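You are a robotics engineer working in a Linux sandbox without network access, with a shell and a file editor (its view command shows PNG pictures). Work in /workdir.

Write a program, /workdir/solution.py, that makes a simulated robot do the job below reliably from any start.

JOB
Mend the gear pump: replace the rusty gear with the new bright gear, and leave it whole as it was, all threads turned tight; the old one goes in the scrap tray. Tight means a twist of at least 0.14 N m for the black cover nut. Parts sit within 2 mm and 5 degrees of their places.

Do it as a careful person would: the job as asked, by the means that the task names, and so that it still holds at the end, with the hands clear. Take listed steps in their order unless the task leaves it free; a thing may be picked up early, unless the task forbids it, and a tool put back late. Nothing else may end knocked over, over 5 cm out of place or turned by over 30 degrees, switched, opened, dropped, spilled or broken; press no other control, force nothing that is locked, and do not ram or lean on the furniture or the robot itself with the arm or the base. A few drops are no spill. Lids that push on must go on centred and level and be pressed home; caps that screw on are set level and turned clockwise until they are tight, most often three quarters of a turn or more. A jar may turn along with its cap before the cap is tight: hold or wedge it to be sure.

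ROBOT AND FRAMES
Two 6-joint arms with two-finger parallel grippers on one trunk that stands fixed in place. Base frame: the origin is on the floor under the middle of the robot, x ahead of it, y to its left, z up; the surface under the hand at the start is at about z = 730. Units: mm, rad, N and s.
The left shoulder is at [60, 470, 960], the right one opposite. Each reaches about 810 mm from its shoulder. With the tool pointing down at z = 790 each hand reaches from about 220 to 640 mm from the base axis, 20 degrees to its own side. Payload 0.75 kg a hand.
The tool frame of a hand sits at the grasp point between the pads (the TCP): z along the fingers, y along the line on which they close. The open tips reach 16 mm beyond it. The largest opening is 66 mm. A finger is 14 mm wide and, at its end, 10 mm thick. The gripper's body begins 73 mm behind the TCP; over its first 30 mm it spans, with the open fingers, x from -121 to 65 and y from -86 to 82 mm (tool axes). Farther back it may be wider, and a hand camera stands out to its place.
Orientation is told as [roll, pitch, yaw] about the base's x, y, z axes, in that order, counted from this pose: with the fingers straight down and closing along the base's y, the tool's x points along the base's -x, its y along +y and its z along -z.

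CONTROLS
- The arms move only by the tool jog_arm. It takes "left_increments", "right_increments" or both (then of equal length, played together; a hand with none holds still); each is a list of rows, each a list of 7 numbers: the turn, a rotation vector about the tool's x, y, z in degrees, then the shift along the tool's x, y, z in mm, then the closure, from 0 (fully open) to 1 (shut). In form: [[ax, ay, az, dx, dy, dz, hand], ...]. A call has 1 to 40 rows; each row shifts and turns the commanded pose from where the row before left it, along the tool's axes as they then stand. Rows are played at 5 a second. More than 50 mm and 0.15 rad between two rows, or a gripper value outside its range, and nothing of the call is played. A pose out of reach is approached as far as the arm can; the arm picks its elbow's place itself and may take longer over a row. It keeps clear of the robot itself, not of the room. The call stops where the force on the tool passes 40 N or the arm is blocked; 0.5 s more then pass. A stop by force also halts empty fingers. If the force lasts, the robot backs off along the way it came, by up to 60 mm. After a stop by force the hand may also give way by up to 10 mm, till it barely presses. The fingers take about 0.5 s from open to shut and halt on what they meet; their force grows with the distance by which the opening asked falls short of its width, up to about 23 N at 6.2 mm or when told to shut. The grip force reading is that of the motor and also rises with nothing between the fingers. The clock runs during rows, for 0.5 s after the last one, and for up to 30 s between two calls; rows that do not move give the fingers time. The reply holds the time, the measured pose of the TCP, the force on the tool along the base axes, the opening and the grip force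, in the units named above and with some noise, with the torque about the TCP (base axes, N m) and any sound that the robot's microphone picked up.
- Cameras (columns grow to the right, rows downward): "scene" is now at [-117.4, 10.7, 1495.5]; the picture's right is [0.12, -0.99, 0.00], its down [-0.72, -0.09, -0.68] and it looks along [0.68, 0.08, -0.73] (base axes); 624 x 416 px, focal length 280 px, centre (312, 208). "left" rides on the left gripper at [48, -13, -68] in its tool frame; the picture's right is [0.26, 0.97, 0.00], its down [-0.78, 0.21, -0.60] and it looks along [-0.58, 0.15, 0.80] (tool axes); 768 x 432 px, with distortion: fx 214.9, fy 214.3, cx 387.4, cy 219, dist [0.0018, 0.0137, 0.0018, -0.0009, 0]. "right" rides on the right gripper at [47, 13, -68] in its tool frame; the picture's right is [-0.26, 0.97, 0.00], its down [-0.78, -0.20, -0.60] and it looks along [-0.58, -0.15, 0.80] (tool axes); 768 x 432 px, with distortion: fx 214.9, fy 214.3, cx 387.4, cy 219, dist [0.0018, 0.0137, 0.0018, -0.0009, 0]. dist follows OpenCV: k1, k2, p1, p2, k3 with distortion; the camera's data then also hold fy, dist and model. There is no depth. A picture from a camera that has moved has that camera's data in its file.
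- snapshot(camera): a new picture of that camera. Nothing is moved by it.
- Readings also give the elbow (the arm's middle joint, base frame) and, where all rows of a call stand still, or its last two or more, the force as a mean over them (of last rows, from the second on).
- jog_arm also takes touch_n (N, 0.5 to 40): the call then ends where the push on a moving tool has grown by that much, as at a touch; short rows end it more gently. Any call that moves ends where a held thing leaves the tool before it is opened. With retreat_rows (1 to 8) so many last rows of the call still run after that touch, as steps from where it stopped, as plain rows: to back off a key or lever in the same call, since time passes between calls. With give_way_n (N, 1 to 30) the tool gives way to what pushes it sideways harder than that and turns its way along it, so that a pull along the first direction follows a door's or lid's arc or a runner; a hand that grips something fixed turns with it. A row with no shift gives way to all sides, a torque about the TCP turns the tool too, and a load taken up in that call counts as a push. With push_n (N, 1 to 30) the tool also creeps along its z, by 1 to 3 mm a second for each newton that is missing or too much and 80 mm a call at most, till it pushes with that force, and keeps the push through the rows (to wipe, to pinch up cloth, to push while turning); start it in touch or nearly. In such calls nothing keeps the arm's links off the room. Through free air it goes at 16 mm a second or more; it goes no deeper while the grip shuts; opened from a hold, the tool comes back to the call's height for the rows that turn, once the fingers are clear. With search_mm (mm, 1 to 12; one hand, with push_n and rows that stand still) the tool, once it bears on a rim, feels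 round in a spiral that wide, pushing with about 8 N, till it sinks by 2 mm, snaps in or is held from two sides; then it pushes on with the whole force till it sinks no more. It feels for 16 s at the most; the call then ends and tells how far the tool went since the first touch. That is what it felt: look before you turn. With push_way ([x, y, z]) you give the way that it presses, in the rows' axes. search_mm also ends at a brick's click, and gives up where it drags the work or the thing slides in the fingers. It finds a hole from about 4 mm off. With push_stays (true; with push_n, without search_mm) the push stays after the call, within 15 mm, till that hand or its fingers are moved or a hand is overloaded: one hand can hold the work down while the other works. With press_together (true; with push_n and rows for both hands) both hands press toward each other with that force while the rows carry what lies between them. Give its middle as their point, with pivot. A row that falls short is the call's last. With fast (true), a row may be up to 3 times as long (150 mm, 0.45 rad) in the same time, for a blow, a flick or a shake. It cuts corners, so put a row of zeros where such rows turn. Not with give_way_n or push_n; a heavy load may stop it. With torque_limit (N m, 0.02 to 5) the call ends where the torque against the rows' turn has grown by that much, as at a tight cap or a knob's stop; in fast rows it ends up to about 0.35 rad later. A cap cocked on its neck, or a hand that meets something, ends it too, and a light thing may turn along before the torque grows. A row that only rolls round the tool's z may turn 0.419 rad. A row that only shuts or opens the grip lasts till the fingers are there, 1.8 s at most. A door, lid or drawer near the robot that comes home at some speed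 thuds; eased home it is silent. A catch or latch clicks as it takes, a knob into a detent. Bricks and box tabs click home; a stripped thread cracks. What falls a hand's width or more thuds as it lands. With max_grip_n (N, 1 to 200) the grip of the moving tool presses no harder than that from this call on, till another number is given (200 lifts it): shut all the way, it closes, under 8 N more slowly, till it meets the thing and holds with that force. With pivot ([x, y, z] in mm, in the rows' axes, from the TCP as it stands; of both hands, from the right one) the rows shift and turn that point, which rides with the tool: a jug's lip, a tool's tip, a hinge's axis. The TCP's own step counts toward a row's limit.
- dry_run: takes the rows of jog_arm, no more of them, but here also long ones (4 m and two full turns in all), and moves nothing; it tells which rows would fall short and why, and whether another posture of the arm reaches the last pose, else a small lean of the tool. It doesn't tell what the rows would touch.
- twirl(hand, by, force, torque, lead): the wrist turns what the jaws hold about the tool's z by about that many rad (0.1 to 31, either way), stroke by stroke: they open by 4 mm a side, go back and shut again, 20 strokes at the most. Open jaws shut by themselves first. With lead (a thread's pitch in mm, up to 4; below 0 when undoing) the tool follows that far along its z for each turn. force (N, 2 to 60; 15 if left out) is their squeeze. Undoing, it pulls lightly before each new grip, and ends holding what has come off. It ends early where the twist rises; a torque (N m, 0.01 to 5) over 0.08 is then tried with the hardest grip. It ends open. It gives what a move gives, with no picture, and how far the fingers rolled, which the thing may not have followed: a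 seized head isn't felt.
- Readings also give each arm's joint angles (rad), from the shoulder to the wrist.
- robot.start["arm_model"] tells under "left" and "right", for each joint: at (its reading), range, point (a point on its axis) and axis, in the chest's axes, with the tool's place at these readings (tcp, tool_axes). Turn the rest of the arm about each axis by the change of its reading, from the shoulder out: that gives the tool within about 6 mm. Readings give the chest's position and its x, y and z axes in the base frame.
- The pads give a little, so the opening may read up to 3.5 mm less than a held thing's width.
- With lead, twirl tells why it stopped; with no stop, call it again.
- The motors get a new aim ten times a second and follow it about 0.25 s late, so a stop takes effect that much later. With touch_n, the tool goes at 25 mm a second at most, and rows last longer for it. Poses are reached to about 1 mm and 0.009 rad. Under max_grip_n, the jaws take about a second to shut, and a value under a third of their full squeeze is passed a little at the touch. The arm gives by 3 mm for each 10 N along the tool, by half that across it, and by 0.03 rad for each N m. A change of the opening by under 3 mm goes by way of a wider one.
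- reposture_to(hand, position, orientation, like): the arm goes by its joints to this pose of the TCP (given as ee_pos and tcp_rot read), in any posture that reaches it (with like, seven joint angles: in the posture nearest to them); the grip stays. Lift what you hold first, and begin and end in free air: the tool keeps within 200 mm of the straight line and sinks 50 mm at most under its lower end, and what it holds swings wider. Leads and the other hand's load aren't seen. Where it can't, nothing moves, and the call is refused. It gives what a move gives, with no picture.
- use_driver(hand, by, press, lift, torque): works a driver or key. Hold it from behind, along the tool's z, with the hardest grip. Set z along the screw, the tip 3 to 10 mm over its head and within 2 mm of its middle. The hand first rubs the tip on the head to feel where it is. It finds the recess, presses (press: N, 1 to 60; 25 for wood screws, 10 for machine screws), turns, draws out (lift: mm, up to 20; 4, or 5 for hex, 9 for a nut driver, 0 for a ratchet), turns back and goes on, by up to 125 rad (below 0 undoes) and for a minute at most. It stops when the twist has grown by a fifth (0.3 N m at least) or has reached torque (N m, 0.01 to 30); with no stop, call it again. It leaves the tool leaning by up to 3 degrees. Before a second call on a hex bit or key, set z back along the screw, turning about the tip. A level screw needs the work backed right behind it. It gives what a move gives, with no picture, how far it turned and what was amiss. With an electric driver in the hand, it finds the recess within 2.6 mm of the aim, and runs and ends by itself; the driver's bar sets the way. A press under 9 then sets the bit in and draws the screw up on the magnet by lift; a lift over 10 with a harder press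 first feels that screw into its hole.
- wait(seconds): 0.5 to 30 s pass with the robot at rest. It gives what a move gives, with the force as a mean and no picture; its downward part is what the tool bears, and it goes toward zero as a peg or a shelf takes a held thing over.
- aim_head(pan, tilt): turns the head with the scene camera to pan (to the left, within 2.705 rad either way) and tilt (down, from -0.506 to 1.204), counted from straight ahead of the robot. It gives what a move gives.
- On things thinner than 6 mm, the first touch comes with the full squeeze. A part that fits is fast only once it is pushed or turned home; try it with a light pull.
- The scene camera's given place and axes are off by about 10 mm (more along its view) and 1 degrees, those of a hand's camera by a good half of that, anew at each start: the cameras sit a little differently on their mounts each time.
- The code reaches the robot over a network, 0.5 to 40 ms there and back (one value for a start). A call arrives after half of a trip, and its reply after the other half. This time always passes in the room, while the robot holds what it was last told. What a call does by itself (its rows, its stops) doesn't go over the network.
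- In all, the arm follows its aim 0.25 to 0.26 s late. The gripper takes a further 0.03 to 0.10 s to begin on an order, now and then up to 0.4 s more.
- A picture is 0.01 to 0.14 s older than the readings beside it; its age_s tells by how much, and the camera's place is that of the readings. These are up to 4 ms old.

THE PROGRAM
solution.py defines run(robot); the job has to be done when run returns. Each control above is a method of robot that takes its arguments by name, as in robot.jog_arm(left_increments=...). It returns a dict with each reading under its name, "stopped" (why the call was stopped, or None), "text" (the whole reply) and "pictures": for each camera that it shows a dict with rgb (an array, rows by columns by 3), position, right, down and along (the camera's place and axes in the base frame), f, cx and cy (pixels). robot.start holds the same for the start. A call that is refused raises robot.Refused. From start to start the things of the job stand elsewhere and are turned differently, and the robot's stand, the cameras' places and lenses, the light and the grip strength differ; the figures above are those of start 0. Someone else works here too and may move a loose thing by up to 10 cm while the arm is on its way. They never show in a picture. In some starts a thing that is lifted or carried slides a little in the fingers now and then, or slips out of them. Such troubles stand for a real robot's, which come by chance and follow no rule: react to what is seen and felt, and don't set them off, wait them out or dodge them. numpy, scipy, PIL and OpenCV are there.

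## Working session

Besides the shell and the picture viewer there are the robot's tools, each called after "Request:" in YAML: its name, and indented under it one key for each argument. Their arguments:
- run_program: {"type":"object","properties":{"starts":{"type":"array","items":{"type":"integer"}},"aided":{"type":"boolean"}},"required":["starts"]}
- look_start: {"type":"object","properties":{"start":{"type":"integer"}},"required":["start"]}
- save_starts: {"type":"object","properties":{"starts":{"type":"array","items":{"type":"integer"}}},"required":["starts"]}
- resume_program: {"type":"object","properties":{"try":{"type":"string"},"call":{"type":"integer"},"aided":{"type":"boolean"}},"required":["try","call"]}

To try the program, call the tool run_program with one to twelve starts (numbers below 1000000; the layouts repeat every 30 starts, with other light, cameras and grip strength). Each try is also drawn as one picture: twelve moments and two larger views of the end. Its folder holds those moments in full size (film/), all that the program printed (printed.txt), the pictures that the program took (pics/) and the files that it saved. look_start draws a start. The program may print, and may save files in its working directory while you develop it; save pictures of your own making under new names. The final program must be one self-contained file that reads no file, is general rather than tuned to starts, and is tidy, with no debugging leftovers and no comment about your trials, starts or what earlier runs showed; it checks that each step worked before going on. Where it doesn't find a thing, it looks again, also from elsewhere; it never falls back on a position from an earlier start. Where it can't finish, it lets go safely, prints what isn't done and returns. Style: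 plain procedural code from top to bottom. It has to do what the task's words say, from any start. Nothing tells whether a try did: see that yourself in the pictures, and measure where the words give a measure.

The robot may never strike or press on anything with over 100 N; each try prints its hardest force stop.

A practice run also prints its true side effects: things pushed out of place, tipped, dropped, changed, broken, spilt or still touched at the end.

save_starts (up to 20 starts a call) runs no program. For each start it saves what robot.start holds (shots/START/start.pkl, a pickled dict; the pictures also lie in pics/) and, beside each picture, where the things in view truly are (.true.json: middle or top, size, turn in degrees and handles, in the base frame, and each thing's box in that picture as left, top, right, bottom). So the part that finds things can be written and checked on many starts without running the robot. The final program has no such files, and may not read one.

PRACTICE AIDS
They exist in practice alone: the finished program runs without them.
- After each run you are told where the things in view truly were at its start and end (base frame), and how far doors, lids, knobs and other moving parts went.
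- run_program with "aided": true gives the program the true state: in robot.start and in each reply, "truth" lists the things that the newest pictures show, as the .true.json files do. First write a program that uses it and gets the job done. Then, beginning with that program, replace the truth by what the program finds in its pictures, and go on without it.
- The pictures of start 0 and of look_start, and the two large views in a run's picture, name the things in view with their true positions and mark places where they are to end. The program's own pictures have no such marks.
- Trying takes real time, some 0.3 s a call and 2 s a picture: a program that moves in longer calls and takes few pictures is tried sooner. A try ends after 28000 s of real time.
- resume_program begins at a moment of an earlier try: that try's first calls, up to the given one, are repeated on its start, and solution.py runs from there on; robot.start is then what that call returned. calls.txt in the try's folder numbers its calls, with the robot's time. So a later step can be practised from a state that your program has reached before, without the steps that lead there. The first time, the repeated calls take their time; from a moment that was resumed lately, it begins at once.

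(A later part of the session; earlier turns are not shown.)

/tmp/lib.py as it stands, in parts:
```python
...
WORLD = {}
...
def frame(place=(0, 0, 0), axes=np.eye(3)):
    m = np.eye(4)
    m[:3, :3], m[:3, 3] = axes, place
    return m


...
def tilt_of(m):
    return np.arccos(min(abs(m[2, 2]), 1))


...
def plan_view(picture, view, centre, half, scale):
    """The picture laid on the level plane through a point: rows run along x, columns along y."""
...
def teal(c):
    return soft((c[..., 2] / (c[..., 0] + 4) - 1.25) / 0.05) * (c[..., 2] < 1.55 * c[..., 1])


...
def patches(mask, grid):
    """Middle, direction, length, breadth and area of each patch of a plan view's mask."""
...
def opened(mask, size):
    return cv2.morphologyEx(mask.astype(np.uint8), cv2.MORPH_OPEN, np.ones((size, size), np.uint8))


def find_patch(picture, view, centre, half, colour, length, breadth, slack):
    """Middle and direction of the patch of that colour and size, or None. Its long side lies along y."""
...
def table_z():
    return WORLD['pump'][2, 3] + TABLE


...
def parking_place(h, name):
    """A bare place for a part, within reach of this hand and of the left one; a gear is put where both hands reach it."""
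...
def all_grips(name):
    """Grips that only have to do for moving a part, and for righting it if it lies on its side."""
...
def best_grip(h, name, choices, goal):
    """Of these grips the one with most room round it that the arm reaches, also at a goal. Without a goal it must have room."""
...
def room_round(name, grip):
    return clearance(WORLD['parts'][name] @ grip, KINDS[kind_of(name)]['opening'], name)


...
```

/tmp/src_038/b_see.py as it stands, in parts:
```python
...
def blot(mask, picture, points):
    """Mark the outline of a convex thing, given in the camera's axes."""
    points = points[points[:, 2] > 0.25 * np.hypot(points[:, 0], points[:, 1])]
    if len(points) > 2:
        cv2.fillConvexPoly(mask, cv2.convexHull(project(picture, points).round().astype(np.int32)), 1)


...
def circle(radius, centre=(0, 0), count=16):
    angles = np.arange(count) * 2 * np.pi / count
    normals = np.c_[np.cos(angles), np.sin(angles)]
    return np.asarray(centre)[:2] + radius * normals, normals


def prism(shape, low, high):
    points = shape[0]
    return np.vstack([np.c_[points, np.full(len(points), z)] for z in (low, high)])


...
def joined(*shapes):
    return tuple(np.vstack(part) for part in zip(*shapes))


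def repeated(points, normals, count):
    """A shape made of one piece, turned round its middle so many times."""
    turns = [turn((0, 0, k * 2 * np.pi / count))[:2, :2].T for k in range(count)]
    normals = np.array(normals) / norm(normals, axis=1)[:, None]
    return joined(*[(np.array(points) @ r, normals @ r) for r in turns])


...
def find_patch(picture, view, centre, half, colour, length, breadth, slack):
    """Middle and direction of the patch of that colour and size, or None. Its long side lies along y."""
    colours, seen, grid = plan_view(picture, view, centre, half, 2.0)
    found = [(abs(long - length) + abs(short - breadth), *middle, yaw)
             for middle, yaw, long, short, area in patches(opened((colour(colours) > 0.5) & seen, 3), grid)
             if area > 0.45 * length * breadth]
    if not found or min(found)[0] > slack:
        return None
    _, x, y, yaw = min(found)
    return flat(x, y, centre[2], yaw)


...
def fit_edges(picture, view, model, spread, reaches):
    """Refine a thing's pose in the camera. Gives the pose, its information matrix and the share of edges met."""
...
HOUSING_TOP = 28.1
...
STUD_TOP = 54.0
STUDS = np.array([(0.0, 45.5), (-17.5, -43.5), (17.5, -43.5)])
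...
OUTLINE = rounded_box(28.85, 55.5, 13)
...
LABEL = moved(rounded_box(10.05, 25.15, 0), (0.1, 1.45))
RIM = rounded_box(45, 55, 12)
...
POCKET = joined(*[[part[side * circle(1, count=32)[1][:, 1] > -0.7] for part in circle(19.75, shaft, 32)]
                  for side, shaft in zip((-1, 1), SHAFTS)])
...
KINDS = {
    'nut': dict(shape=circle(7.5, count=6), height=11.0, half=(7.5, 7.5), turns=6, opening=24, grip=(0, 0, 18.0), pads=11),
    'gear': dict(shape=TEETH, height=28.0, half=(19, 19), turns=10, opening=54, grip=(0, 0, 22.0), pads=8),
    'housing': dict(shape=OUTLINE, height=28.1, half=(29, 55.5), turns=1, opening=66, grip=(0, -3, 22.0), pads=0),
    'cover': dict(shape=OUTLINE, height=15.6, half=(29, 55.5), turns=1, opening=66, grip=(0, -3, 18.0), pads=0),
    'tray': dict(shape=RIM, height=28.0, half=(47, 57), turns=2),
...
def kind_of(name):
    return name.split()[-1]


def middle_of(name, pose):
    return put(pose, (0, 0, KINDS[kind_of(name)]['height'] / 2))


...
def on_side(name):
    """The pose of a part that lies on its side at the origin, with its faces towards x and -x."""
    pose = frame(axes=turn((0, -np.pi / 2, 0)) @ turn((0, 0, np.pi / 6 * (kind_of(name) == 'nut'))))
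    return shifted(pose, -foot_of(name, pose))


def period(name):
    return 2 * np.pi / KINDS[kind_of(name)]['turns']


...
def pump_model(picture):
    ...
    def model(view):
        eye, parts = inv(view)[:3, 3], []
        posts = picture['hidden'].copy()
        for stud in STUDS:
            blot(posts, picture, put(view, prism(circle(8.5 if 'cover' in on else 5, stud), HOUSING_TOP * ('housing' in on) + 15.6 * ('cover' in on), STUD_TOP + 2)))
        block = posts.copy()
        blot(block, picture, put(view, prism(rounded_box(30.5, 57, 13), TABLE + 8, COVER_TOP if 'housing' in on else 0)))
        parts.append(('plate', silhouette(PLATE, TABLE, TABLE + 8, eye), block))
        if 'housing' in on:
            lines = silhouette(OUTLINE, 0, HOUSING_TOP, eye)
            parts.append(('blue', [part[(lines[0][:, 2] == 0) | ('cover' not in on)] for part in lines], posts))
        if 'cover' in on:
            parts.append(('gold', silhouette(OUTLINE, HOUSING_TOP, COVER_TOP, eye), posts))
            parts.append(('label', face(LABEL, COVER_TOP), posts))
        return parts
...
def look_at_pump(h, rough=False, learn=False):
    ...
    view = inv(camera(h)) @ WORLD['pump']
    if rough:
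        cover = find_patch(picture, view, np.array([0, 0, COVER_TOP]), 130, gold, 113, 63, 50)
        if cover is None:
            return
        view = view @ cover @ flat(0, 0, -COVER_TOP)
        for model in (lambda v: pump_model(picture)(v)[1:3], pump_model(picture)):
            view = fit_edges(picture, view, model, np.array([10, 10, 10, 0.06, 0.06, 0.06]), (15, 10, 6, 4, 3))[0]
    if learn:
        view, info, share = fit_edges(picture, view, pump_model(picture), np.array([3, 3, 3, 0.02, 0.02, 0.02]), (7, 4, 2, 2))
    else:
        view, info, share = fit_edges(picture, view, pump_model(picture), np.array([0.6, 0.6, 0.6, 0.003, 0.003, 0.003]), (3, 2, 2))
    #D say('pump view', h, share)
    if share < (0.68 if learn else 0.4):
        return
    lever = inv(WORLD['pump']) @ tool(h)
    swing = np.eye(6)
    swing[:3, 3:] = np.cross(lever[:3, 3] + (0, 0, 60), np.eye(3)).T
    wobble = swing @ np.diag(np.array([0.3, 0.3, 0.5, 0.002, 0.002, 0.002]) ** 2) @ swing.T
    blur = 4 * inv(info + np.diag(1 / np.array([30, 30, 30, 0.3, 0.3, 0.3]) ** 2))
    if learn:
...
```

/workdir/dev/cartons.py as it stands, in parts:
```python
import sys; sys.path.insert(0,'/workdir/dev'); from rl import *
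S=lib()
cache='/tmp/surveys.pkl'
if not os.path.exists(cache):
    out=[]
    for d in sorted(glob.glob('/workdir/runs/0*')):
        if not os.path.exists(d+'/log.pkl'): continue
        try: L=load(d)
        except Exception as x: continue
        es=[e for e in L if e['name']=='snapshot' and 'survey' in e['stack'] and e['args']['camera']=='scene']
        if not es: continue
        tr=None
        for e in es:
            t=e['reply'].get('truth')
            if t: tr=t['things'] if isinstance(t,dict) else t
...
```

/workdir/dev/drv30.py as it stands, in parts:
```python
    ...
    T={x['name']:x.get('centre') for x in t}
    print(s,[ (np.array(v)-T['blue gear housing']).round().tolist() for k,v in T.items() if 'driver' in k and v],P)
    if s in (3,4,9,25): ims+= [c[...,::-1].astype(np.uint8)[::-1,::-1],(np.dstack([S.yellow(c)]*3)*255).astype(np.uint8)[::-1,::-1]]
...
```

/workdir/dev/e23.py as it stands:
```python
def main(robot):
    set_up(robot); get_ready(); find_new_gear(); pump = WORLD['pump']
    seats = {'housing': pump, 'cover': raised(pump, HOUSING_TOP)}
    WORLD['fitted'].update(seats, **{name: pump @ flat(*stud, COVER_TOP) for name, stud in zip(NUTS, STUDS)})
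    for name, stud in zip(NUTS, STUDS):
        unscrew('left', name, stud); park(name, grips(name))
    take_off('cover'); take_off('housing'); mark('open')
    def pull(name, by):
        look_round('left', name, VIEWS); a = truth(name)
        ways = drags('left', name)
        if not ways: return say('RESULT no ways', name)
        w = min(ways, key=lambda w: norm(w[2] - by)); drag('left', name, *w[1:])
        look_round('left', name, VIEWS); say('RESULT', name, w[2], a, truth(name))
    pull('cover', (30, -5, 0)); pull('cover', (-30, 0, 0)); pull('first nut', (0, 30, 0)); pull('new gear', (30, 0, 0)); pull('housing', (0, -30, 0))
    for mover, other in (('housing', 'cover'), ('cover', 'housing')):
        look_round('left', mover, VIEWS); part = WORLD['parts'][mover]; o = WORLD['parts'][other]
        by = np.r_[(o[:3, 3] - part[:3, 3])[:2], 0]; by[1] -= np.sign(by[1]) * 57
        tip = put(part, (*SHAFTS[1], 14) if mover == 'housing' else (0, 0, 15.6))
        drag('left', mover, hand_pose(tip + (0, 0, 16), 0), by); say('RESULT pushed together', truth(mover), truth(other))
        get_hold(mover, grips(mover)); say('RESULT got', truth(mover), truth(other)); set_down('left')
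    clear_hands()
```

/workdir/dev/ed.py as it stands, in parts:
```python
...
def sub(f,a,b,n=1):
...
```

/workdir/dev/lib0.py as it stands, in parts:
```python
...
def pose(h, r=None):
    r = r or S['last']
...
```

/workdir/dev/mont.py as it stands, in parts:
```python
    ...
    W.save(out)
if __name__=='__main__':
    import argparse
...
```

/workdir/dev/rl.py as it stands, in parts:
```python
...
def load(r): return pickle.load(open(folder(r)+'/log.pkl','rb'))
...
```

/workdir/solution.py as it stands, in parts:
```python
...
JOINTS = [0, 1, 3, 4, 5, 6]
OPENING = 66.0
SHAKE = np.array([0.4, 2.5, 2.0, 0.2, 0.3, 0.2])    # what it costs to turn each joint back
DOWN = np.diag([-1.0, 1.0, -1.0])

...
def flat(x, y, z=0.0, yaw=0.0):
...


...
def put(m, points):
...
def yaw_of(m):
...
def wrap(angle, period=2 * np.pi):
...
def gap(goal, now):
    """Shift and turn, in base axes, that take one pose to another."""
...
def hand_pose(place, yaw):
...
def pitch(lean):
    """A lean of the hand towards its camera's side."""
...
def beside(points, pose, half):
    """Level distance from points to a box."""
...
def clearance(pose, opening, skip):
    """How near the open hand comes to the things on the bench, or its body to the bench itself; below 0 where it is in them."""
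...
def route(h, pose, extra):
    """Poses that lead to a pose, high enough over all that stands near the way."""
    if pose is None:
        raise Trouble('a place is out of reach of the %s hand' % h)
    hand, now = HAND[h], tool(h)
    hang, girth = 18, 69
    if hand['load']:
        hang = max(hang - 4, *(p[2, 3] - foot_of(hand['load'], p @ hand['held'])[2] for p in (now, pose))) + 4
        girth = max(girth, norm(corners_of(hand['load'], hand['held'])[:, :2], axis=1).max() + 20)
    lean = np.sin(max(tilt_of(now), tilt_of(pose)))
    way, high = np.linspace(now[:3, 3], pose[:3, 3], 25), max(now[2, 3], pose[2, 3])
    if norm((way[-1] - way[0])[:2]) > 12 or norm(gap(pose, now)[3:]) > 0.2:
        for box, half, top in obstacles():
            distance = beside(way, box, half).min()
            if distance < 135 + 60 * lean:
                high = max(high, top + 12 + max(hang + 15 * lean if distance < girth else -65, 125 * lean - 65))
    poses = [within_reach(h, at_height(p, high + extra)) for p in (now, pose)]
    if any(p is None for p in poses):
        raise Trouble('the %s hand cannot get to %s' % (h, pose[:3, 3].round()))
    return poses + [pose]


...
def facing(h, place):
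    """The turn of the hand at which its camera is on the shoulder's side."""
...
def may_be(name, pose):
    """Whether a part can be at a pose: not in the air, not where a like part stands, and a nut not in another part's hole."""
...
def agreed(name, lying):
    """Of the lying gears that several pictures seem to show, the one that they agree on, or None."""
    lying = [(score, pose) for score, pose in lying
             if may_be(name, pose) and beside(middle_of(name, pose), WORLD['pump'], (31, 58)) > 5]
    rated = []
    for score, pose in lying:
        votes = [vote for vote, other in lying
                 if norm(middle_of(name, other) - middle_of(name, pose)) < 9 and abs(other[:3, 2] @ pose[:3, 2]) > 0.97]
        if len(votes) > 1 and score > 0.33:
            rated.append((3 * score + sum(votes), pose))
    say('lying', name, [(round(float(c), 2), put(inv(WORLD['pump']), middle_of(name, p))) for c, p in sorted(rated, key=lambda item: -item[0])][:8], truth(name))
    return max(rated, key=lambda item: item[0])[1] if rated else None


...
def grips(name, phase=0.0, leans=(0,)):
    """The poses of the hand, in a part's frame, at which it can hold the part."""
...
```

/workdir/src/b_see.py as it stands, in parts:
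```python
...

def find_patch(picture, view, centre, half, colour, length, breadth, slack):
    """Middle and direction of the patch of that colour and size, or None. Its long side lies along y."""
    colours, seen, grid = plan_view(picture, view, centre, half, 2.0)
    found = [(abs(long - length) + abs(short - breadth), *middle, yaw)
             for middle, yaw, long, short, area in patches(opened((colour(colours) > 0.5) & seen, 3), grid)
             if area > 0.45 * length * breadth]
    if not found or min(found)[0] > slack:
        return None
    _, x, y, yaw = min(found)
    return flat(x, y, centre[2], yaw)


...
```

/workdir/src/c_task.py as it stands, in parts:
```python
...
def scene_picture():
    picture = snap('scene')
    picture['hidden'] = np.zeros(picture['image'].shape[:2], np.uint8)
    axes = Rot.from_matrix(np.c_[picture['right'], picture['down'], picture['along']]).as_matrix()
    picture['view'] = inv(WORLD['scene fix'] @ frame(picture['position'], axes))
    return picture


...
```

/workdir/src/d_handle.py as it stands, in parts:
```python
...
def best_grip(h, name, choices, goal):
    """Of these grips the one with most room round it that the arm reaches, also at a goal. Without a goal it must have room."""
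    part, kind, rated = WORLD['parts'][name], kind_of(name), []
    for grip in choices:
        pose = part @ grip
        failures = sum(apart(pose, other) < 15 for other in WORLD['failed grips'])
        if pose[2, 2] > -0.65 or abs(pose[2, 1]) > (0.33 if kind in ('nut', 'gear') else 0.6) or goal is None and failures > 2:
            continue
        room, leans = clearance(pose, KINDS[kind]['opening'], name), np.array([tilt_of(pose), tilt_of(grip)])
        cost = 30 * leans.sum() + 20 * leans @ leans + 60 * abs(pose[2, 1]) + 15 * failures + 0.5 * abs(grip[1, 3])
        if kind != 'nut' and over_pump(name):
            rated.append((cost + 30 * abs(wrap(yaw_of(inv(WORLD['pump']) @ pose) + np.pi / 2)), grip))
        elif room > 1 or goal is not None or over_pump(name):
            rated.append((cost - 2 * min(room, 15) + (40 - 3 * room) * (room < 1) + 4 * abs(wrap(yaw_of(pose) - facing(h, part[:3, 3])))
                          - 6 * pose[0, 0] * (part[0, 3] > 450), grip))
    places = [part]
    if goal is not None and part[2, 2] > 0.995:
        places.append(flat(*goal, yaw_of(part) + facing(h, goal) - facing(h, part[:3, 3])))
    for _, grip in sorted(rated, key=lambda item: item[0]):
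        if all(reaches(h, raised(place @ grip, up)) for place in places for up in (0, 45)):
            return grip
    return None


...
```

```bash
cd /workdir && sed -i "s/        es=\[e for e in L if e\['name'\]=='snapshot' and 'survey' in e\['stack'\]/        es=[e for e in L if isinstance(e,dict) and e.get('name')=='snapshot' and 'survey' in e.get('stack',[])/" dev/cartons.py && cat >> dev/cartons.py <<'E'
if __name__=='__main__':
  seen=set()
  for name,e,tr in D:
    st=name.split('start')[1]
    if st in seen: continue
    seen.add(st)
    p=pic(S,e); p['hidden']=np.zeros(p['image'].shape[:2],np.uint8)
    axes=S.Rot.from_matrix(np.c_[p['right'],p['down'],p['along']]).as_matrix(); view=np.linalg.inv(S.WORLD['scene fix']@S.frame(p['position'],axes))
    d=json=None
    import json
    d=json.load(open('/workdir/shots/%d/pics/000_scene.true.json'%(int(st)%30))); d=d if isinstance(d,list) else d['things']
    g=lambda n:[np.array(t['centre'][:2]) for t in d if t['name']==n and 'centre' in t][0]
    off=S.WORLD['pump'][:2,3]-g('blue gear housing')
    row=st
    for nm,col,h,size in (('gear carton',S.teal,15,(60,54,35)),('scrap tray',S.red,22,(112,96,50))):
        colours,ok,grid=S.plan_view(p,view,np.r_[S.BENCH_MIDDLE-(0,70),S.table_z()+h],300,2.0)
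        f=[(abs(l-size[0])+abs(s-size[1]),m,l,s,a) for m,y,l,s,a in S.patches(S.opened((col(colours)>.5)&ok,3),grid) if a>.45*size[0]*size[1]]
        f.sort(key=lambda x:x[0])
        row+=' | '+' '.join('%s%d(%d,%d %dx%d)'%('*' if np.linalg.norm(m-off-g(nm))<25 else '',c,*m,l,s) for c,m,l,s,a in f if c<size[2]+15)
    print(row)
E
python dev/cartons.py
```

```text
39
0 | *3(495,-125 57x52) | *16(342,-110 122x90)
25 | *0(472,-17 60x54) | *5(300,57 109x98)
3 | *5(557,29 61x58) | *3(415,-38 114x97)
130 | *6(459,-57 62x58) | *4(264,-80 108x95)
131 | *8(502,-57 64x58) | *0(275,-76 112x96)
137 | *5(441,-58 57x57) | *3(296,14 109x96)
140 | *3(446,-99 61x55) | *3(318,-71 112x98)
200 | *2(444,-101 59x56) | *0(316,-71 111x96)
201 | *5(461,-137 56x55) | *9(332,-135 115x90)
203 | *2(426,-106 58x53) 21(697,35 50x42) | *5(322,-136 112x91)
204 | *8(430,-112 53x51) | *1(312,-105 111x94)
209 | *4(426,-83 56x54) | *12(270,-26 104x92)
213 | *2(557,39 62x54) | *2(421,-31 113x97)
224 | *4(420,-114 59x58) | *4(328,8 112x100)
225 | *6(487,-51 54x54) | *18(350,-35 122x88)
226 | *4(539,-51 56x55) | *1(320,-67 112x94)
227 | *5(437,-58 56x55) | *5(293,14 108x97)
228 | *3(442,-145 60x56) | *6(321,-101 109x99)
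229 | *8(477,-134 54x50) | *5(353,-181 109x99)
230 | *1(448,-98 60x54) | *1(321,-70 110x95)
243 | *3(556,39 59x56) | *0(416,-28 112x96)
244 | *5(419,-73 59x58) | *23(576,-171 126x87)
254 | *2(427,-108 57x54) | *7(338,11 107x99)
241 | *10(405,-131 54x50) | *16(336,18 104x104)
251 | *6(500,-60 56x52) | *2(275,-76 110x95)
257 | *5(440,-56 59x58) | *4(298,16 108x96)
260 | *4(444,-98 60x58) | *2(317,-69 114x96)
269 | *4(439,-94 58x57) 18(683,-3 50x46) | *12(276,-40 104x92)
273 | *3(560,37 56x53) | *4(417,-32 115x97)
274 | *3(420,-76 58x55) | *23(581,-169 128x89)
281 | *3(507,-57 61x55) | *4(277,-76 109x94)
290 | *3(449,-96 58x56) | *2(323,-70 111x94)
302 | *2(449,-83 62x54) 19(660,-61 52x42) | *5(313,-155 109x99)
304 | *4(420,-69 60x58) | *25(574,-163 126x84)
305 | *4(442,-159 58x57) | *4(268,-133 113x92)
306 | *4(484,-93 60x58) | *5(284,-130 107x94)
307 | 2(661,189 60x52) *6(513,-63 62x58) 8(694,-23 54x50) | *5(321,-73 106x95)
309 | *2(501,-125 59x55) | *9(320,-53 105x93)
```

```bash
cd /workdir && cat > /tmp/l.py <<'E'
import sys; sys.path.insert(0,'/workdir/dev'); from cartons import *
seen=set(); ims=[];lab=[]
for name,e,tr in D:
    st=name.split('start')[1]
    if st in seen: continue
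    seen.add(st)
    p=pic(S,e); p['hidden']=np.zeros(p['image'].shape[:2],np.uint8)
    axes=S.Rot.from_matrix(np.c_[p['right'],p['down'],p['along']]).as_matrix(); view=np.linalg.inv(S.WORLD['scene fix']@S.frame(p['position'],axes))
    colours,ok,grid=S.plan_view(p,view,np.r_[S.BENCH_MIDDLE-(0,70),S.table_z()+15],300,2.0)
    m=S.opened((S.teal(colours)>.5)&ok,3); row=st+' white %s'%np.percentile(colours[ok],95,axis=0).round()
    for mid,y,l,s,a in S.patches(m,grid):
        if a>.45*60*54 and abs(l-60)+abs(s-54)<40:
            c=np.median(colours[(m>0)&(np.linalg.norm(grid[...,:2]-mid,axis=-1)<35)],axis=0); row+=' | x%d %s b/r %.2f'%(mid[0],c.round(),c[2]/(c[0]+4))
    print(row)
e=[x for x in load('039_start307') if x['n']==68][0]; pic(S,e)
import pickle
S.WORLD['bench']=pickle.load(open('/workdir/runs/039_start307/mark_ready.pkl','rb'))[1]['bench']
S.WORLD['failed grips']=[]
g=S.best_grip('left','new gear',S.all_grips('new gear'),S.parking_place('left','new gear')); print(S.room_round('new gear',g), np.degrees(S.tilt_of(S.WORLD['parts']['new gear']@g)))
E
python /tmp/l.py
```

```text
39
0 white [160. 154. 146.] | x495 [40. 57. 68.] b/r 1.54
25 white [190. 179. 174.] | x472 [53. 73. 89.] b/r 1.55
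3 white [136. 133. 132.] | x557 [36. 54. 70.] b/r 1.73
130 white [169. 167. 169.] | x459 [38. 57. 75.] b/r 1.76
131 white [172. 174. 172.] | x502 [42. 64. 81.] b/r 1.76
137 white [161. 161. 156.] | x441 [37. 54. 68.] b/r 1.66
140 white [151. 149. 142.] | x446 [33. 50. 62.] b/r 1.66
200 white [200. 201. 201.] | x444 [44. 63. 82.] b/r 1.70
201 white [160. 157. 151.] | x461 [36. 52. 64.] b/r 1.61
203 white [170. 173. 171.] | x697 [46. 55. 78.] b/r 1.58 | x426 [44. 64. 80.] b/r 1.66
204 white [187. 186. 179.] | x430 [43. 60. 75.] b/r 1.60
209 white [152. 150. 146.] | x426 [33. 51. 66.] b/r 1.77
213 white [144. 138. 135.] | x557 [37. 56. 71.] b/r 1.72
224 white [150. 149. 148.] | x420 [33. 50. 67.] b/r 1.80
225 white [196. 188. 179.] | x487 [53. 72. 87.] b/r 1.53
226 white [159. 149. 141.] | x539 [40. 55. 69.] b/r 1.57
227 white [179. 175. 162.] | x437 [39. 57. 68.] b/r 1.59
228 white [191. 190. 179.] | x442 [42. 63. 77.] b/r 1.67
229 white [157. 152. 148.] | x477 [33. 47. 60.] b/r 1.62
230 white [178. 179. 176.] | x448 [41. 61. 77.] b/r 1.70
243 white [155. 150. 147.] | x556 [43. 61. 76.] b/r 1.64
244 white [121. 116. 117.] | x419 [34. 51. 66.] b/r 1.76
254 white [188. 184. 178.] | x427 [44. 64. 80.] b/r 1.65
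241 white [157. 152. 146.] | x405 [36. 52. 64.] b/r 1.61
251 white [168. 161. 152.] | x500 [42. 59. 72.] b/r 1.57
257 white [174. 175. 173.] | x440 [37. 56. 71.] b/r 1.72
260 white [189. 192. 191.] | x444 [43. 64. 82.] b/r 1.74
269 white [147. 158. 157.] | x683 [39. 48. 64.] b/r 1.50 | x439 [34. 53. 66.] b/r 1.74
273 white [136. 124. 119.] | x560 [36. 51. 63.] b/r 1.56
274 white [141. 129. 125.] | x420 [39. 57. 72.] b/r 1.68
281 white [186. 185. 181.] | x507 [50. 73. 91.] b/r 1.68
290 white [197. 198. 196.] | x449 [46. 66. 82.] b/r 1.63
302 white [163. 164. 161.] | x660 [37. 45. 64.] b/r 1.55 | x449 [35. 52. 66.] b/r 1.68
304 white [153. 156. 155.] | x420 [42. 63. 81.] b/r 1.75
305 white [162. 161. 157.] | x442 [37. 54. 68.] b/r 1.69
306 white [162. 166. 165.] | x484 [38. 57. 73.] b/r 1.73
307 white [163. 179. 180.] | x694 [45. 57. 81.] b/r 1.65 | x661 [ 83. 102. 122.] b/r 1.41 | x513 [44. 69. 86.] b/r 1.79
309 white [168. 169. 168.] | x501 [49. 71. 90.] b/r 1.68
-12.06195068359375 44.16337638953413
```

```bash
cd /workdir && cat dev/ed.py && python - <<'E'
import sys; sys.path.insert(0,'dev'); from ed import *
sub('b_see','''def find_patch(picture, view, centre, half, colour, length, breadth, slack):
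    """Middle and direction of the patch of that colour and size, or None. Its long side lies along y."""''','''def find_patch(picture, view, centre, half, colour, length, breadth, slack):
    """Middle and direction of the patch of that colour and size within reach, or None. Its long side lies along y."""''')
E
git status 2>/dev/null | head -3; awk 'length>128 {print FILENAME": "FNR": "length}' src/*.py | while read l; do f=${l%%:*}; n=$(echo $l | cut -d: -f2); sed -n "${n// /}p" $f | grep -v '#D' | sed "s|^|$l |"; done
```

```text
import re
def sub(f,a,b,n=1):
    p='/workdir/src/'+f+'.py'; s=open(p).read()
    assert s.count(a)>=1,(f,a[:60])
    assert n==0 or s.count(a)==n,(f,a[:60],s.count(a))
    open(p,'w').write(s.replace(a,b))
def fun(f,name,new):
    """replace a whole top-level function"""
    p='/workdir/src/'+f+'.py'; s=open(p).read()
    m=re.search(r'^def %s\(.*?(?=^\S|\Z)'%name,s,re.S|re.M) and re.search(r'^def %s\([^\n]*\n(?:[ \t][^\n]*\n|\n)*'%name,s+'\n',re.M)
    assert m,name
    open(p,'w').write(s[:m.start()]+(new.strip('\n')+'\n\n\n' if new.strip() else '')+s[m.end():])
src/a_base.py: 199: 130     return np.array([0, -3.2e-5 * out, 0.002, 0, -0.003, 0]), np.array([0.003, 0.004 + 3.5e-5 * out, 0.008, 0.0015, 0.003, 0.003])
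src/b_see.py: 365: 131 TEETH = repeated([(side * x, y) for side in (-1, 1) for x, y in ((2.12, 13.5), (2.0, 15), (1.72, 16.5), (1.15, 18))] + [(0, 19.0)],
src/b_see.py: 441: 130         for middle, _, long, short, area in patches(opened((grey < darkness * np.percentile(grey[seen], 70)) & seen, size), grid):
src/b_see.py: 452: 140         return [(1, flat(*spot, centre[2], yaw)) for spot in dark_spots(picture, view, centre, half) for yaw in np.radians([0, 15, 30, 45])]
src/b_see.py: 454: 131     shape, colour = {'cover': (joined(OUTLINE, LABEL), gold), 'housing': (joined(OUTLINE, POCKET), blue), 'tray': (RIM, red)}[kind]
src/b_see.py: 552: 129         scores.append(np.sqrt(np.maximum(means[0] * means[1], 0)) - 0.6 * np.maximum(*means[2:4]) - 0.3 * np.maximum(*means[4:]))
src/b_see.py: 603: 165             blot(posts, picture, put(view, prism(circle(8.5 if 'cover' in on else 5, stud), HOUSING_TOP * ('housing' in on) + 15.6 * ('cover' in on), STUD_TOP + 2)))
src/b_see.py: 656: 132         view, info, share = fit_edges(picture, view, pump_model(picture), np.array([0.6, 0.6, 0.6, 0.003, 0.003, 0.003]), (3, 2, 2))
src/c_task.py: 77: 129             boxes += [(pose, kind['half'], table_z() + 4)] + [(pose @ flat(*way * (43, 53)), (46, 56) - abs(way) * (43, 53), top)
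src/d_handle.py: 3: 132 VIEWS = [((0, 0), 75, 0), ((-60, 0), 130, 0), ((0, -50), 120, -1.2), ((0, 50), 120, 1.2), ((50, 0), 120, 0), ((-90, -60), 120, 0.6)]
src/d_handle.py: 124: 129         askew = [grip for phase in (0, period(name) / 2) for grip in grips(name, phase, (0, -0.3, -0.6, -0.8, -1.0, -1.2, -1.5))]
src/d_handle.py: 127: 137         middle = [inv(on_side(name)) @ hand_pose((0, 0, 58), yaw) @ pitch(lean) for yaw in (-np.pi / 2, np.pi / 2) for lean in leans[:3]]
src/d_handle.py: 146: 136             rated.append((cost - 2 * min(room, 15) + (40 - 3 * room) * (room < 1) + 4 * abs(wrap(yaw_of(pose) - facing(h, part[:3, 3])))
src/d_handle.py: 231: 133     """Ways to draw a part clear with shut fingers on top of it, or in its pocket: the worth, the hand's first pose and the shift."""
src/d_handle.py: 246: 133     hands = [hand_pose(tip, k * np.pi / 4) @ pitch(lean) @ flat(0, 0, -16) for lean in (0, 0.3) for k in (0, -1, 1, -2, 2, -3, 3, 4)]
src/d_handle.py: 320: 131     """The turn of the hand at which it has room to stand its load at a spot; a slab is laid at its heading, if it is given one."""
src/d_handle.py: 333: 129         return weight * abs(by) + 60 * tilt_of(pose @ held) - 2 * min(clearance(pose, KINDS[kind_of(name)]['opening'], None), 10)
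src/e_job.py: 234: 136     if pose is None or abs(gap(pose, seat)[:3]).max() > 3 or tilt_of(pose) > 0.05 or abs(wrap(gap(pose, seat)[5], period(name))) > 0.15:
```

```bash
cd /workdir && python - <<'E'
import sys; sys.path.insert(0,'dev'); from ed import *
sub('a_base',"OPENING = 66.0\n","OPENING = 66.0\nREACH = 635.0    # from the base's axis; the sheets on the wall lie beyond it\n")
sub('b_see',"if area > 0.45 * length * breadth]","if area > 0.45 * length * breadth and norm(middle) < REACH]")
sub('d_handle','''    lying = [(score, pose) for score, pose in lying
             if may_be(name, pose) and beside(middle_of(name, pose), WORLD['pump'], (31, 58)) > 5]
''','''    solid = [(WORLD['pump'], (31, 58), None)] + WORLD['tall']
    lying = [(score, pose) for score, pose in lying
             if may_be(name, pose) and all(beside(middle_of(name, pose), box, half) > 5 for box, half, _ in solid)]
''')
# long lines
sub('a_base','''    return np.array([0, -3.2e-5 * out, 0.002, 0, -0.003, 0]), np.array([0.003, 0.004 + 3.5e-5 * out, 0.008, 0.0015, 0.003, 0.003])''',
'''    return (np.array([0, -3.2e-5 * out, 0.002, 0, -0.003, 0]),
            np.array([0.003, 0.004 + 3.5e-5 * out, 0.008, 0.0015, 0.003, 0.003]))''')
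sub('b_see','''TEETH = repeated([(side * x, y) for side in (-1, 1) for x, y in ((2.12, 13.5), (2.0, 15), (1.72, 16.5), (1.15, 18))] + [(0, 19.0)],''',
'''FLANK = [(2.12, 13.5), (2.0, 15), (1.72, 16.5), (1.15, 18)]
TEETH = repeated([(side * x, y) for side in (-1, 1) for x, y in FLANK] + [(0, 19.0)],''')
sub('b_see','''        for middle, _, long, short, area in patches(opened((grey < darkness * np.percentile(grey[seen], 70)) & seen, size), grid):
''','''        dark = (grey < darkness * np.percentile(grey[seen], 70)) & seen
        for middle, _, long, short, area in patches(opened(dark, size), grid):
''')
sub('b_see','''        return [(1, flat(*spot, centre[2], yaw)) for spot in dark_spots(picture, view, centre, half) for yaw in np.radians([0, 15, 30, 45])]''',
'''        return [(1, flat(*spot, centre[2], yaw))
                for spot in dark_spots(picture, view, centre, half) for yaw in np.radians([0, 15, 30, 45])]''')
sub('b_see','''    shape, colour = {'cover': (joined(OUTLINE, LABEL), gold), 'housing': (joined(OUTLINE, POCKET), blue), 'tray': (RIM, red)}[kind]''',
'''    shape, colour = {'cover': (joined(OUTLINE, LABEL), gold), 'housing': (joined(OUTLINE, POCKET), blue),
                     'tray': (RIM, red)}[kind]''')
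sub('b_see','''        scores.append(np.sqrt(np.maximum(means[0] * means[1], 0)) - 0.6 * np.maximum(*means[2:4]) - 0.3 * np.maximum(*means[4:]))''',
'''        inside = np.sqrt(np.maximum(means[0] * means[1], 0))
        scores.append(inside - 0.6 * np.maximum(*means[2:4]) - 0.3 * np.maximum(*means[4:]))''')
sub('b_see','''        posts = picture['hidden'].copy()
        for stud in STUDS:
            blot(posts, picture, put(view, prism(circle(8.5 if 'cover' in on else 5, stud), HOUSING_TOP * ('housing' in on) + 15.6 * ('cover' in on), STUD_TOP + 2)))''',
'''        posts, top = picture['hidden'].copy(), HOUSING_TOP * ('housing' in on) + 15.6 * ('cover' in on)
        for stud in STUDS:
            blot(posts, picture, put(view, prism(circle(8.5 if 'cover' in on else 5, stud), top, STUD_TOP + 2)))''')
sub('b_see','''    if learn:
        view, info, share = fit_edges(picture, view, pump_model(picture), np.array([3, 3, 3, 0.02, 0.02, 0.02]), (7, 4, 2, 2))
    else:
        view, info, share = fit_edges(picture, view, pump_model(picture), np.array([0.6, 0.6, 0.6, 0.003, 0.003, 0.003]), (3, 2, 2))
''','''    spread, reaches = ((3.0, 0.02), (7, 4, 2, 2)) if learn else ((0.6, 0.003), (3, 2, 2))
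    view, info, share = fit_edges(picture, view, pump_model(picture), np.repeat(spread, 3), reaches)
''')
sub('c_task','''            boxes += [(pose, kind['half'], table_z() + 4)] + [(pose @ flat(*way * (43, 53)), (46, 56) - abs(way) * (43, 53), top)
                                                              for way in circle(1, count=4)[1]]''',
'''            boxes.append((pose, kind['half'], table_z() + 4))
            boxes += [(pose @ flat(*way * (43, 53)), (46, 56) - abs(way) * (43, 53), top) for way in circle(1, count=4)[1]]''')
sub('d_handle','''VIEWS = [((0, 0), 75, 0), ((-60, 0), 130, 0), ((0, -50), 120, -1.2), ((0, 50), 120, 1.2), ((50, 0), 120, 0), ((-90, -60), 120, 0.6)]''',
'''VIEWS = [((0, 0), 75, 0), ((-60, 0), 130, 0), ((0, -50), 120, -1.2), ((0, 50), 120, 1.2), ((50, 0), 120, 0),
         ((-90, -60), 120, 0.6)]    # the hand's offset from a part, its height over it and its turn''')
sub('d_handle','''        askew = [grip for phase in (0, period(name) / 2) for grip in grips(name, phase, (0, -0.3, -0.6, -0.8, -1.0, -1.2, -1.5))]''',
'''        askew = [grip for phase in (0, period(name) / 2)
                 for grip in grips(name, phase, (0, -0.3, -0.6, -0.8, -1.0, -1.2, -1.5))]''')
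sub('d_handle','''        middle = [inv(on_side(name)) @ hand_pose((0, 0, 58), yaw) @ pitch(lean) for yaw in (-np.pi / 2, np.pi / 2) for lean in leans[:3]]''',
'''        middle = [inv(on_side(name)) @ hand_pose((0, 0, 58), yaw) @ pitch(lean)
                  for yaw in (-np.pi / 2, np.pi / 2) for lean in leans[:3]]''')
sub('d_handle','''            rated.append((cost - 2 * min(room, 15) + (40 - 3 * room) * (room < 1) + 4 * abs(wrap(yaw_of(pose) - facing(h, part[:3, 3])))
                          - 6 * pose[0, 0] * (part[0, 3] > 450), grip))''',
'''            cost += 4 * abs(wrap(yaw_of(pose) - facing(h, part[:3, 3]))) - 6 * pose[0, 0] * (part[0, 3] > 450)
            rated.append((cost - 2 * min(room, 15) + (40 - 3 * room) * (room < 1), grip))''')
sub('d_handle','''"""Ways to draw a part clear with shut fingers on top of it, or in its pocket: the worth, the hand's first pose and the shift."""''',
'''"""Ways to draw a part clear with shut fingers on its top or in its pocket: worth, first pose of the hand, shift."""''')
sub('d_handle','''    hands = [hand_pose(tip, k * np.pi / 4) @ pitch(lean) @ flat(0, 0, -16) for lean in (0, 0.3) for k in (0, -1, 1, -2, 2, -3, 3, 4)]''',
'''    hands = [hand_pose(tip, k * np.pi / 4) @ pitch(lean) @ flat(0, 0, -16)
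             for lean in (0, 0.3) for k in (0, -1, 1, -2, 2, -3, 3, 4)]''')
sub('d_handle','''"""The turn of the hand at which it has room to stand its load at a spot; a slab is laid at its heading, if it is given one."""''',
'''"""The turn of the hand at which it has room to stand its load at a spot; a slab is laid at its heading, if any."""''')
sub('d_handle','''        return weight * abs(by) + 60 * tilt_of(pose @ held) - 2 * min(clearance(pose, KINDS[kind_of(name)]['opening'], None), 10)''',
'''        room = clearance(pose, KINDS[kind_of(name)]['opening'], None)
        return weight * abs(by) + 60 * tilt_of(pose @ held) - 2 * min(room, 10)''')
sub('e_job','''    if pose is None or abs(gap(pose, seat)[:3]).max() > 3 or tilt_of(pose) > 0.05 or abs(wrap(gap(pose, seat)[5], period(name))) > 0.15:
        return False
''','''    if pose is None:
        return False
    off = gap(pose, seat)
    if abs(off[:3]).max() > 3 or tilt_of(pose) > 0.05 or abs(wrap(off[5], period(name))) > 0.15:
        return False
''')
E
cat > dev/final.py <<'E'
import glob,re
src='\n\n\n'.join(open(f).read().strip('\n') for f in sorted(glob.glob('/workdir/src/*.py')))+'\n'
src=''.join(l for l in src.splitlines(True) if not l.lstrip().startswith('#D '))
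open('/workdir/solution.py','w').write(src); compile(src,'s','exec'); print(len(src.splitlines()),'lines')
E
grep -n "def reaches\|reaches\b" src/b_see.py | head -20; python dev/final.py; awk 'length>126 {print FNR": "length}' solution.py; python -m pyflakes solution.py 2>&1 | head; python dev/cartons.py | tail -3; grep -n "#" solution.py | cut -c1-170
```

```text
245:def fit_edges(picture, view, model, spread, reaches):
248:    for reach in reaches:
530:        places, reaches = dark_spots(picture, view, centre, half), (4, 2, 2)
532:        places, reaches = likely_places(kind, picture, view, centre + (0, 0, 43), half), (16, 10, 6, 4, 2, 2)
537:                                           np.array([10, 10, 0.5, 0.004, 0.004, 0.3]), reaches)
658:    spread, reaches = ((3.0, 0.02), (7, 4, 2, 2)) if learn else ((0.6, 0.003), (3, 2, 2))
659:    view, info, share = fit_edges(picture, view, pump_model(picture), np.repeat(spread, 3), reaches)
2087 lines
302: 127
1126: 128
1414: 128
1419: 127
1767: 128
python3.13: No module named pyflakes
306 | *4(484,-93 60x58) | *5(284,-130 107x94)
307 | 2(661,189 60x52) *6(513,-63 62x58) 8(694,-23 54x50) | *5(321,-73 106x95)
309 | *2(501,-125 59x55) | *9(320,-53 105x93)
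10:REACH = 635.0    # from the base's axis; the sheets on the wall lie beyond it
11:SHAKE = np.array([0.4, 2.5, 2.0, 0.2, 0.3, 0.2])    # what it costs to turn each joint back
23:# ---------------------------------------------------------------- geometry
105:# ---------------------------------------------------------------- arms
370:# ---------------------------------------------------------------- pictures
623:            seen &= ok | (kind != 'label')    # the cover's underside has none
639:# ---------------------------------------------------------------- the hands' cameras
711:# ---------------------------------------------------------------- the pump and its parts
712:# The pump's frame lies in the top face of its body, under the middle of the cover, with y towards the single stud.
713:# A part's frame lies in the middle of its foot.
892:    def rims(view):    # a face that is seen at a slant mirrors what is round it
1040:# ---------------------------------------------------------------- the bench
1170:# ---------------------------------------------------------------- moving about
1228:# ---------------------------------------------------------------- getting ready
1279:# ---------------------------------------------------------------- finding loose parts
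1282:         ((-90, -60), 120, 0.6)]    # the hand's offset from a part, its height over it and its turn
1386:# ---------------------------------------------------------------- picking up and setting down
1485:    if near is None and norm(middle - WORLD['missed at']) > 6:    # it is gone, unless a new look shows it here again
1690:# ---------------------------------------------------------------- the nuts
1696:THREAD = 12 * np.pi    # about how far a nut turns from the top of its stud to the cover
1697:TIGHT = 0.18    # as read at the wrist, whose own friction is a part of it
1827:        slip = np.clip(0.16 * (widths[-1] - flats - 0.2), 0, 0.3)    # the jaws part as they ride up the nut's corners
1866:# ---------------------------------------------------------------- housing, cover and gears
1997:# ---------------------------------------------------------------- the job
```

```bash
cd /workdir && python - <<'E'
import sys,re; sys.path.insert(0,'dev'); from ed import *
sub('a_base',"REACH = 635.0    # from the base's axis; the sheets on the wall lie beyond it","REACH = 635.0    # how far from the base's axis a thing can be handled")
p='src/b_see.py'; s=open(p).read(); s=re.sub(r'\breaches\b','rounds',s); open(p,'w').write(s)
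E
grep -n "rounds" src/b_see.py | cut -c1-150; python dev/final.py; python - <<'E'
import ast,builtins
src=open('/workdir/solution.py').read(); t=ast.parse(src)
defined=set(dir(builtins))
for n in ast.walk(t):
    if isinstance(n,(ast.FunctionDef,ast.ClassDef)): defined.add(n.name)
    if isinstance(n,ast.Name) and isinstance(n.ctx,ast.Store): defined.add(n.id)
    if isinstance(n,ast.arg): defined.add(n.arg)
    if isinstance(n,ast.alias): defined.add((n.asname or n.name).split('.')[0])
    if isinstance(n,ast.ExceptHandler) and n.name: defined.add(n.name)
used={n.id for n in ast.walk(t) if isinstance(n,ast.Name) and isinstance(n.ctx,ast.Load)}
print('undefined',used-defined)
print('unused',[n.name for n in t.body if isinstance(n,ast.FunctionDef) and n.name not in used])
E
cp solution.py /tmp/final_040.py; cp -r src /tmp/src_040
```

```text
245:def fit_edges(picture, view, model, spread, rounds):
248:    for reach in rounds:
530:        places, rounds = dark_spots(picture, view, centre, half), (4, 2, 2)
532:        places, rounds = likely_places(kind, picture, view, centre + (0, 0, 43), half), (16, 10, 6, 4, 2, 2)
537:                                           np.array([10, 10, 0.5, 0.004, 0.004, 0.3]), rounds)
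658:    spread, rounds = ((3.0, 0.02), (7, 4, 2, 2)) if learn else ((0.6, 0.003), (3, 2, 2))
659:    view, info, share = fit_edges(picture, view, pump_model(picture), np.repeat(spread, 3), rounds)
2087 lines
undefined set()
unused []
```

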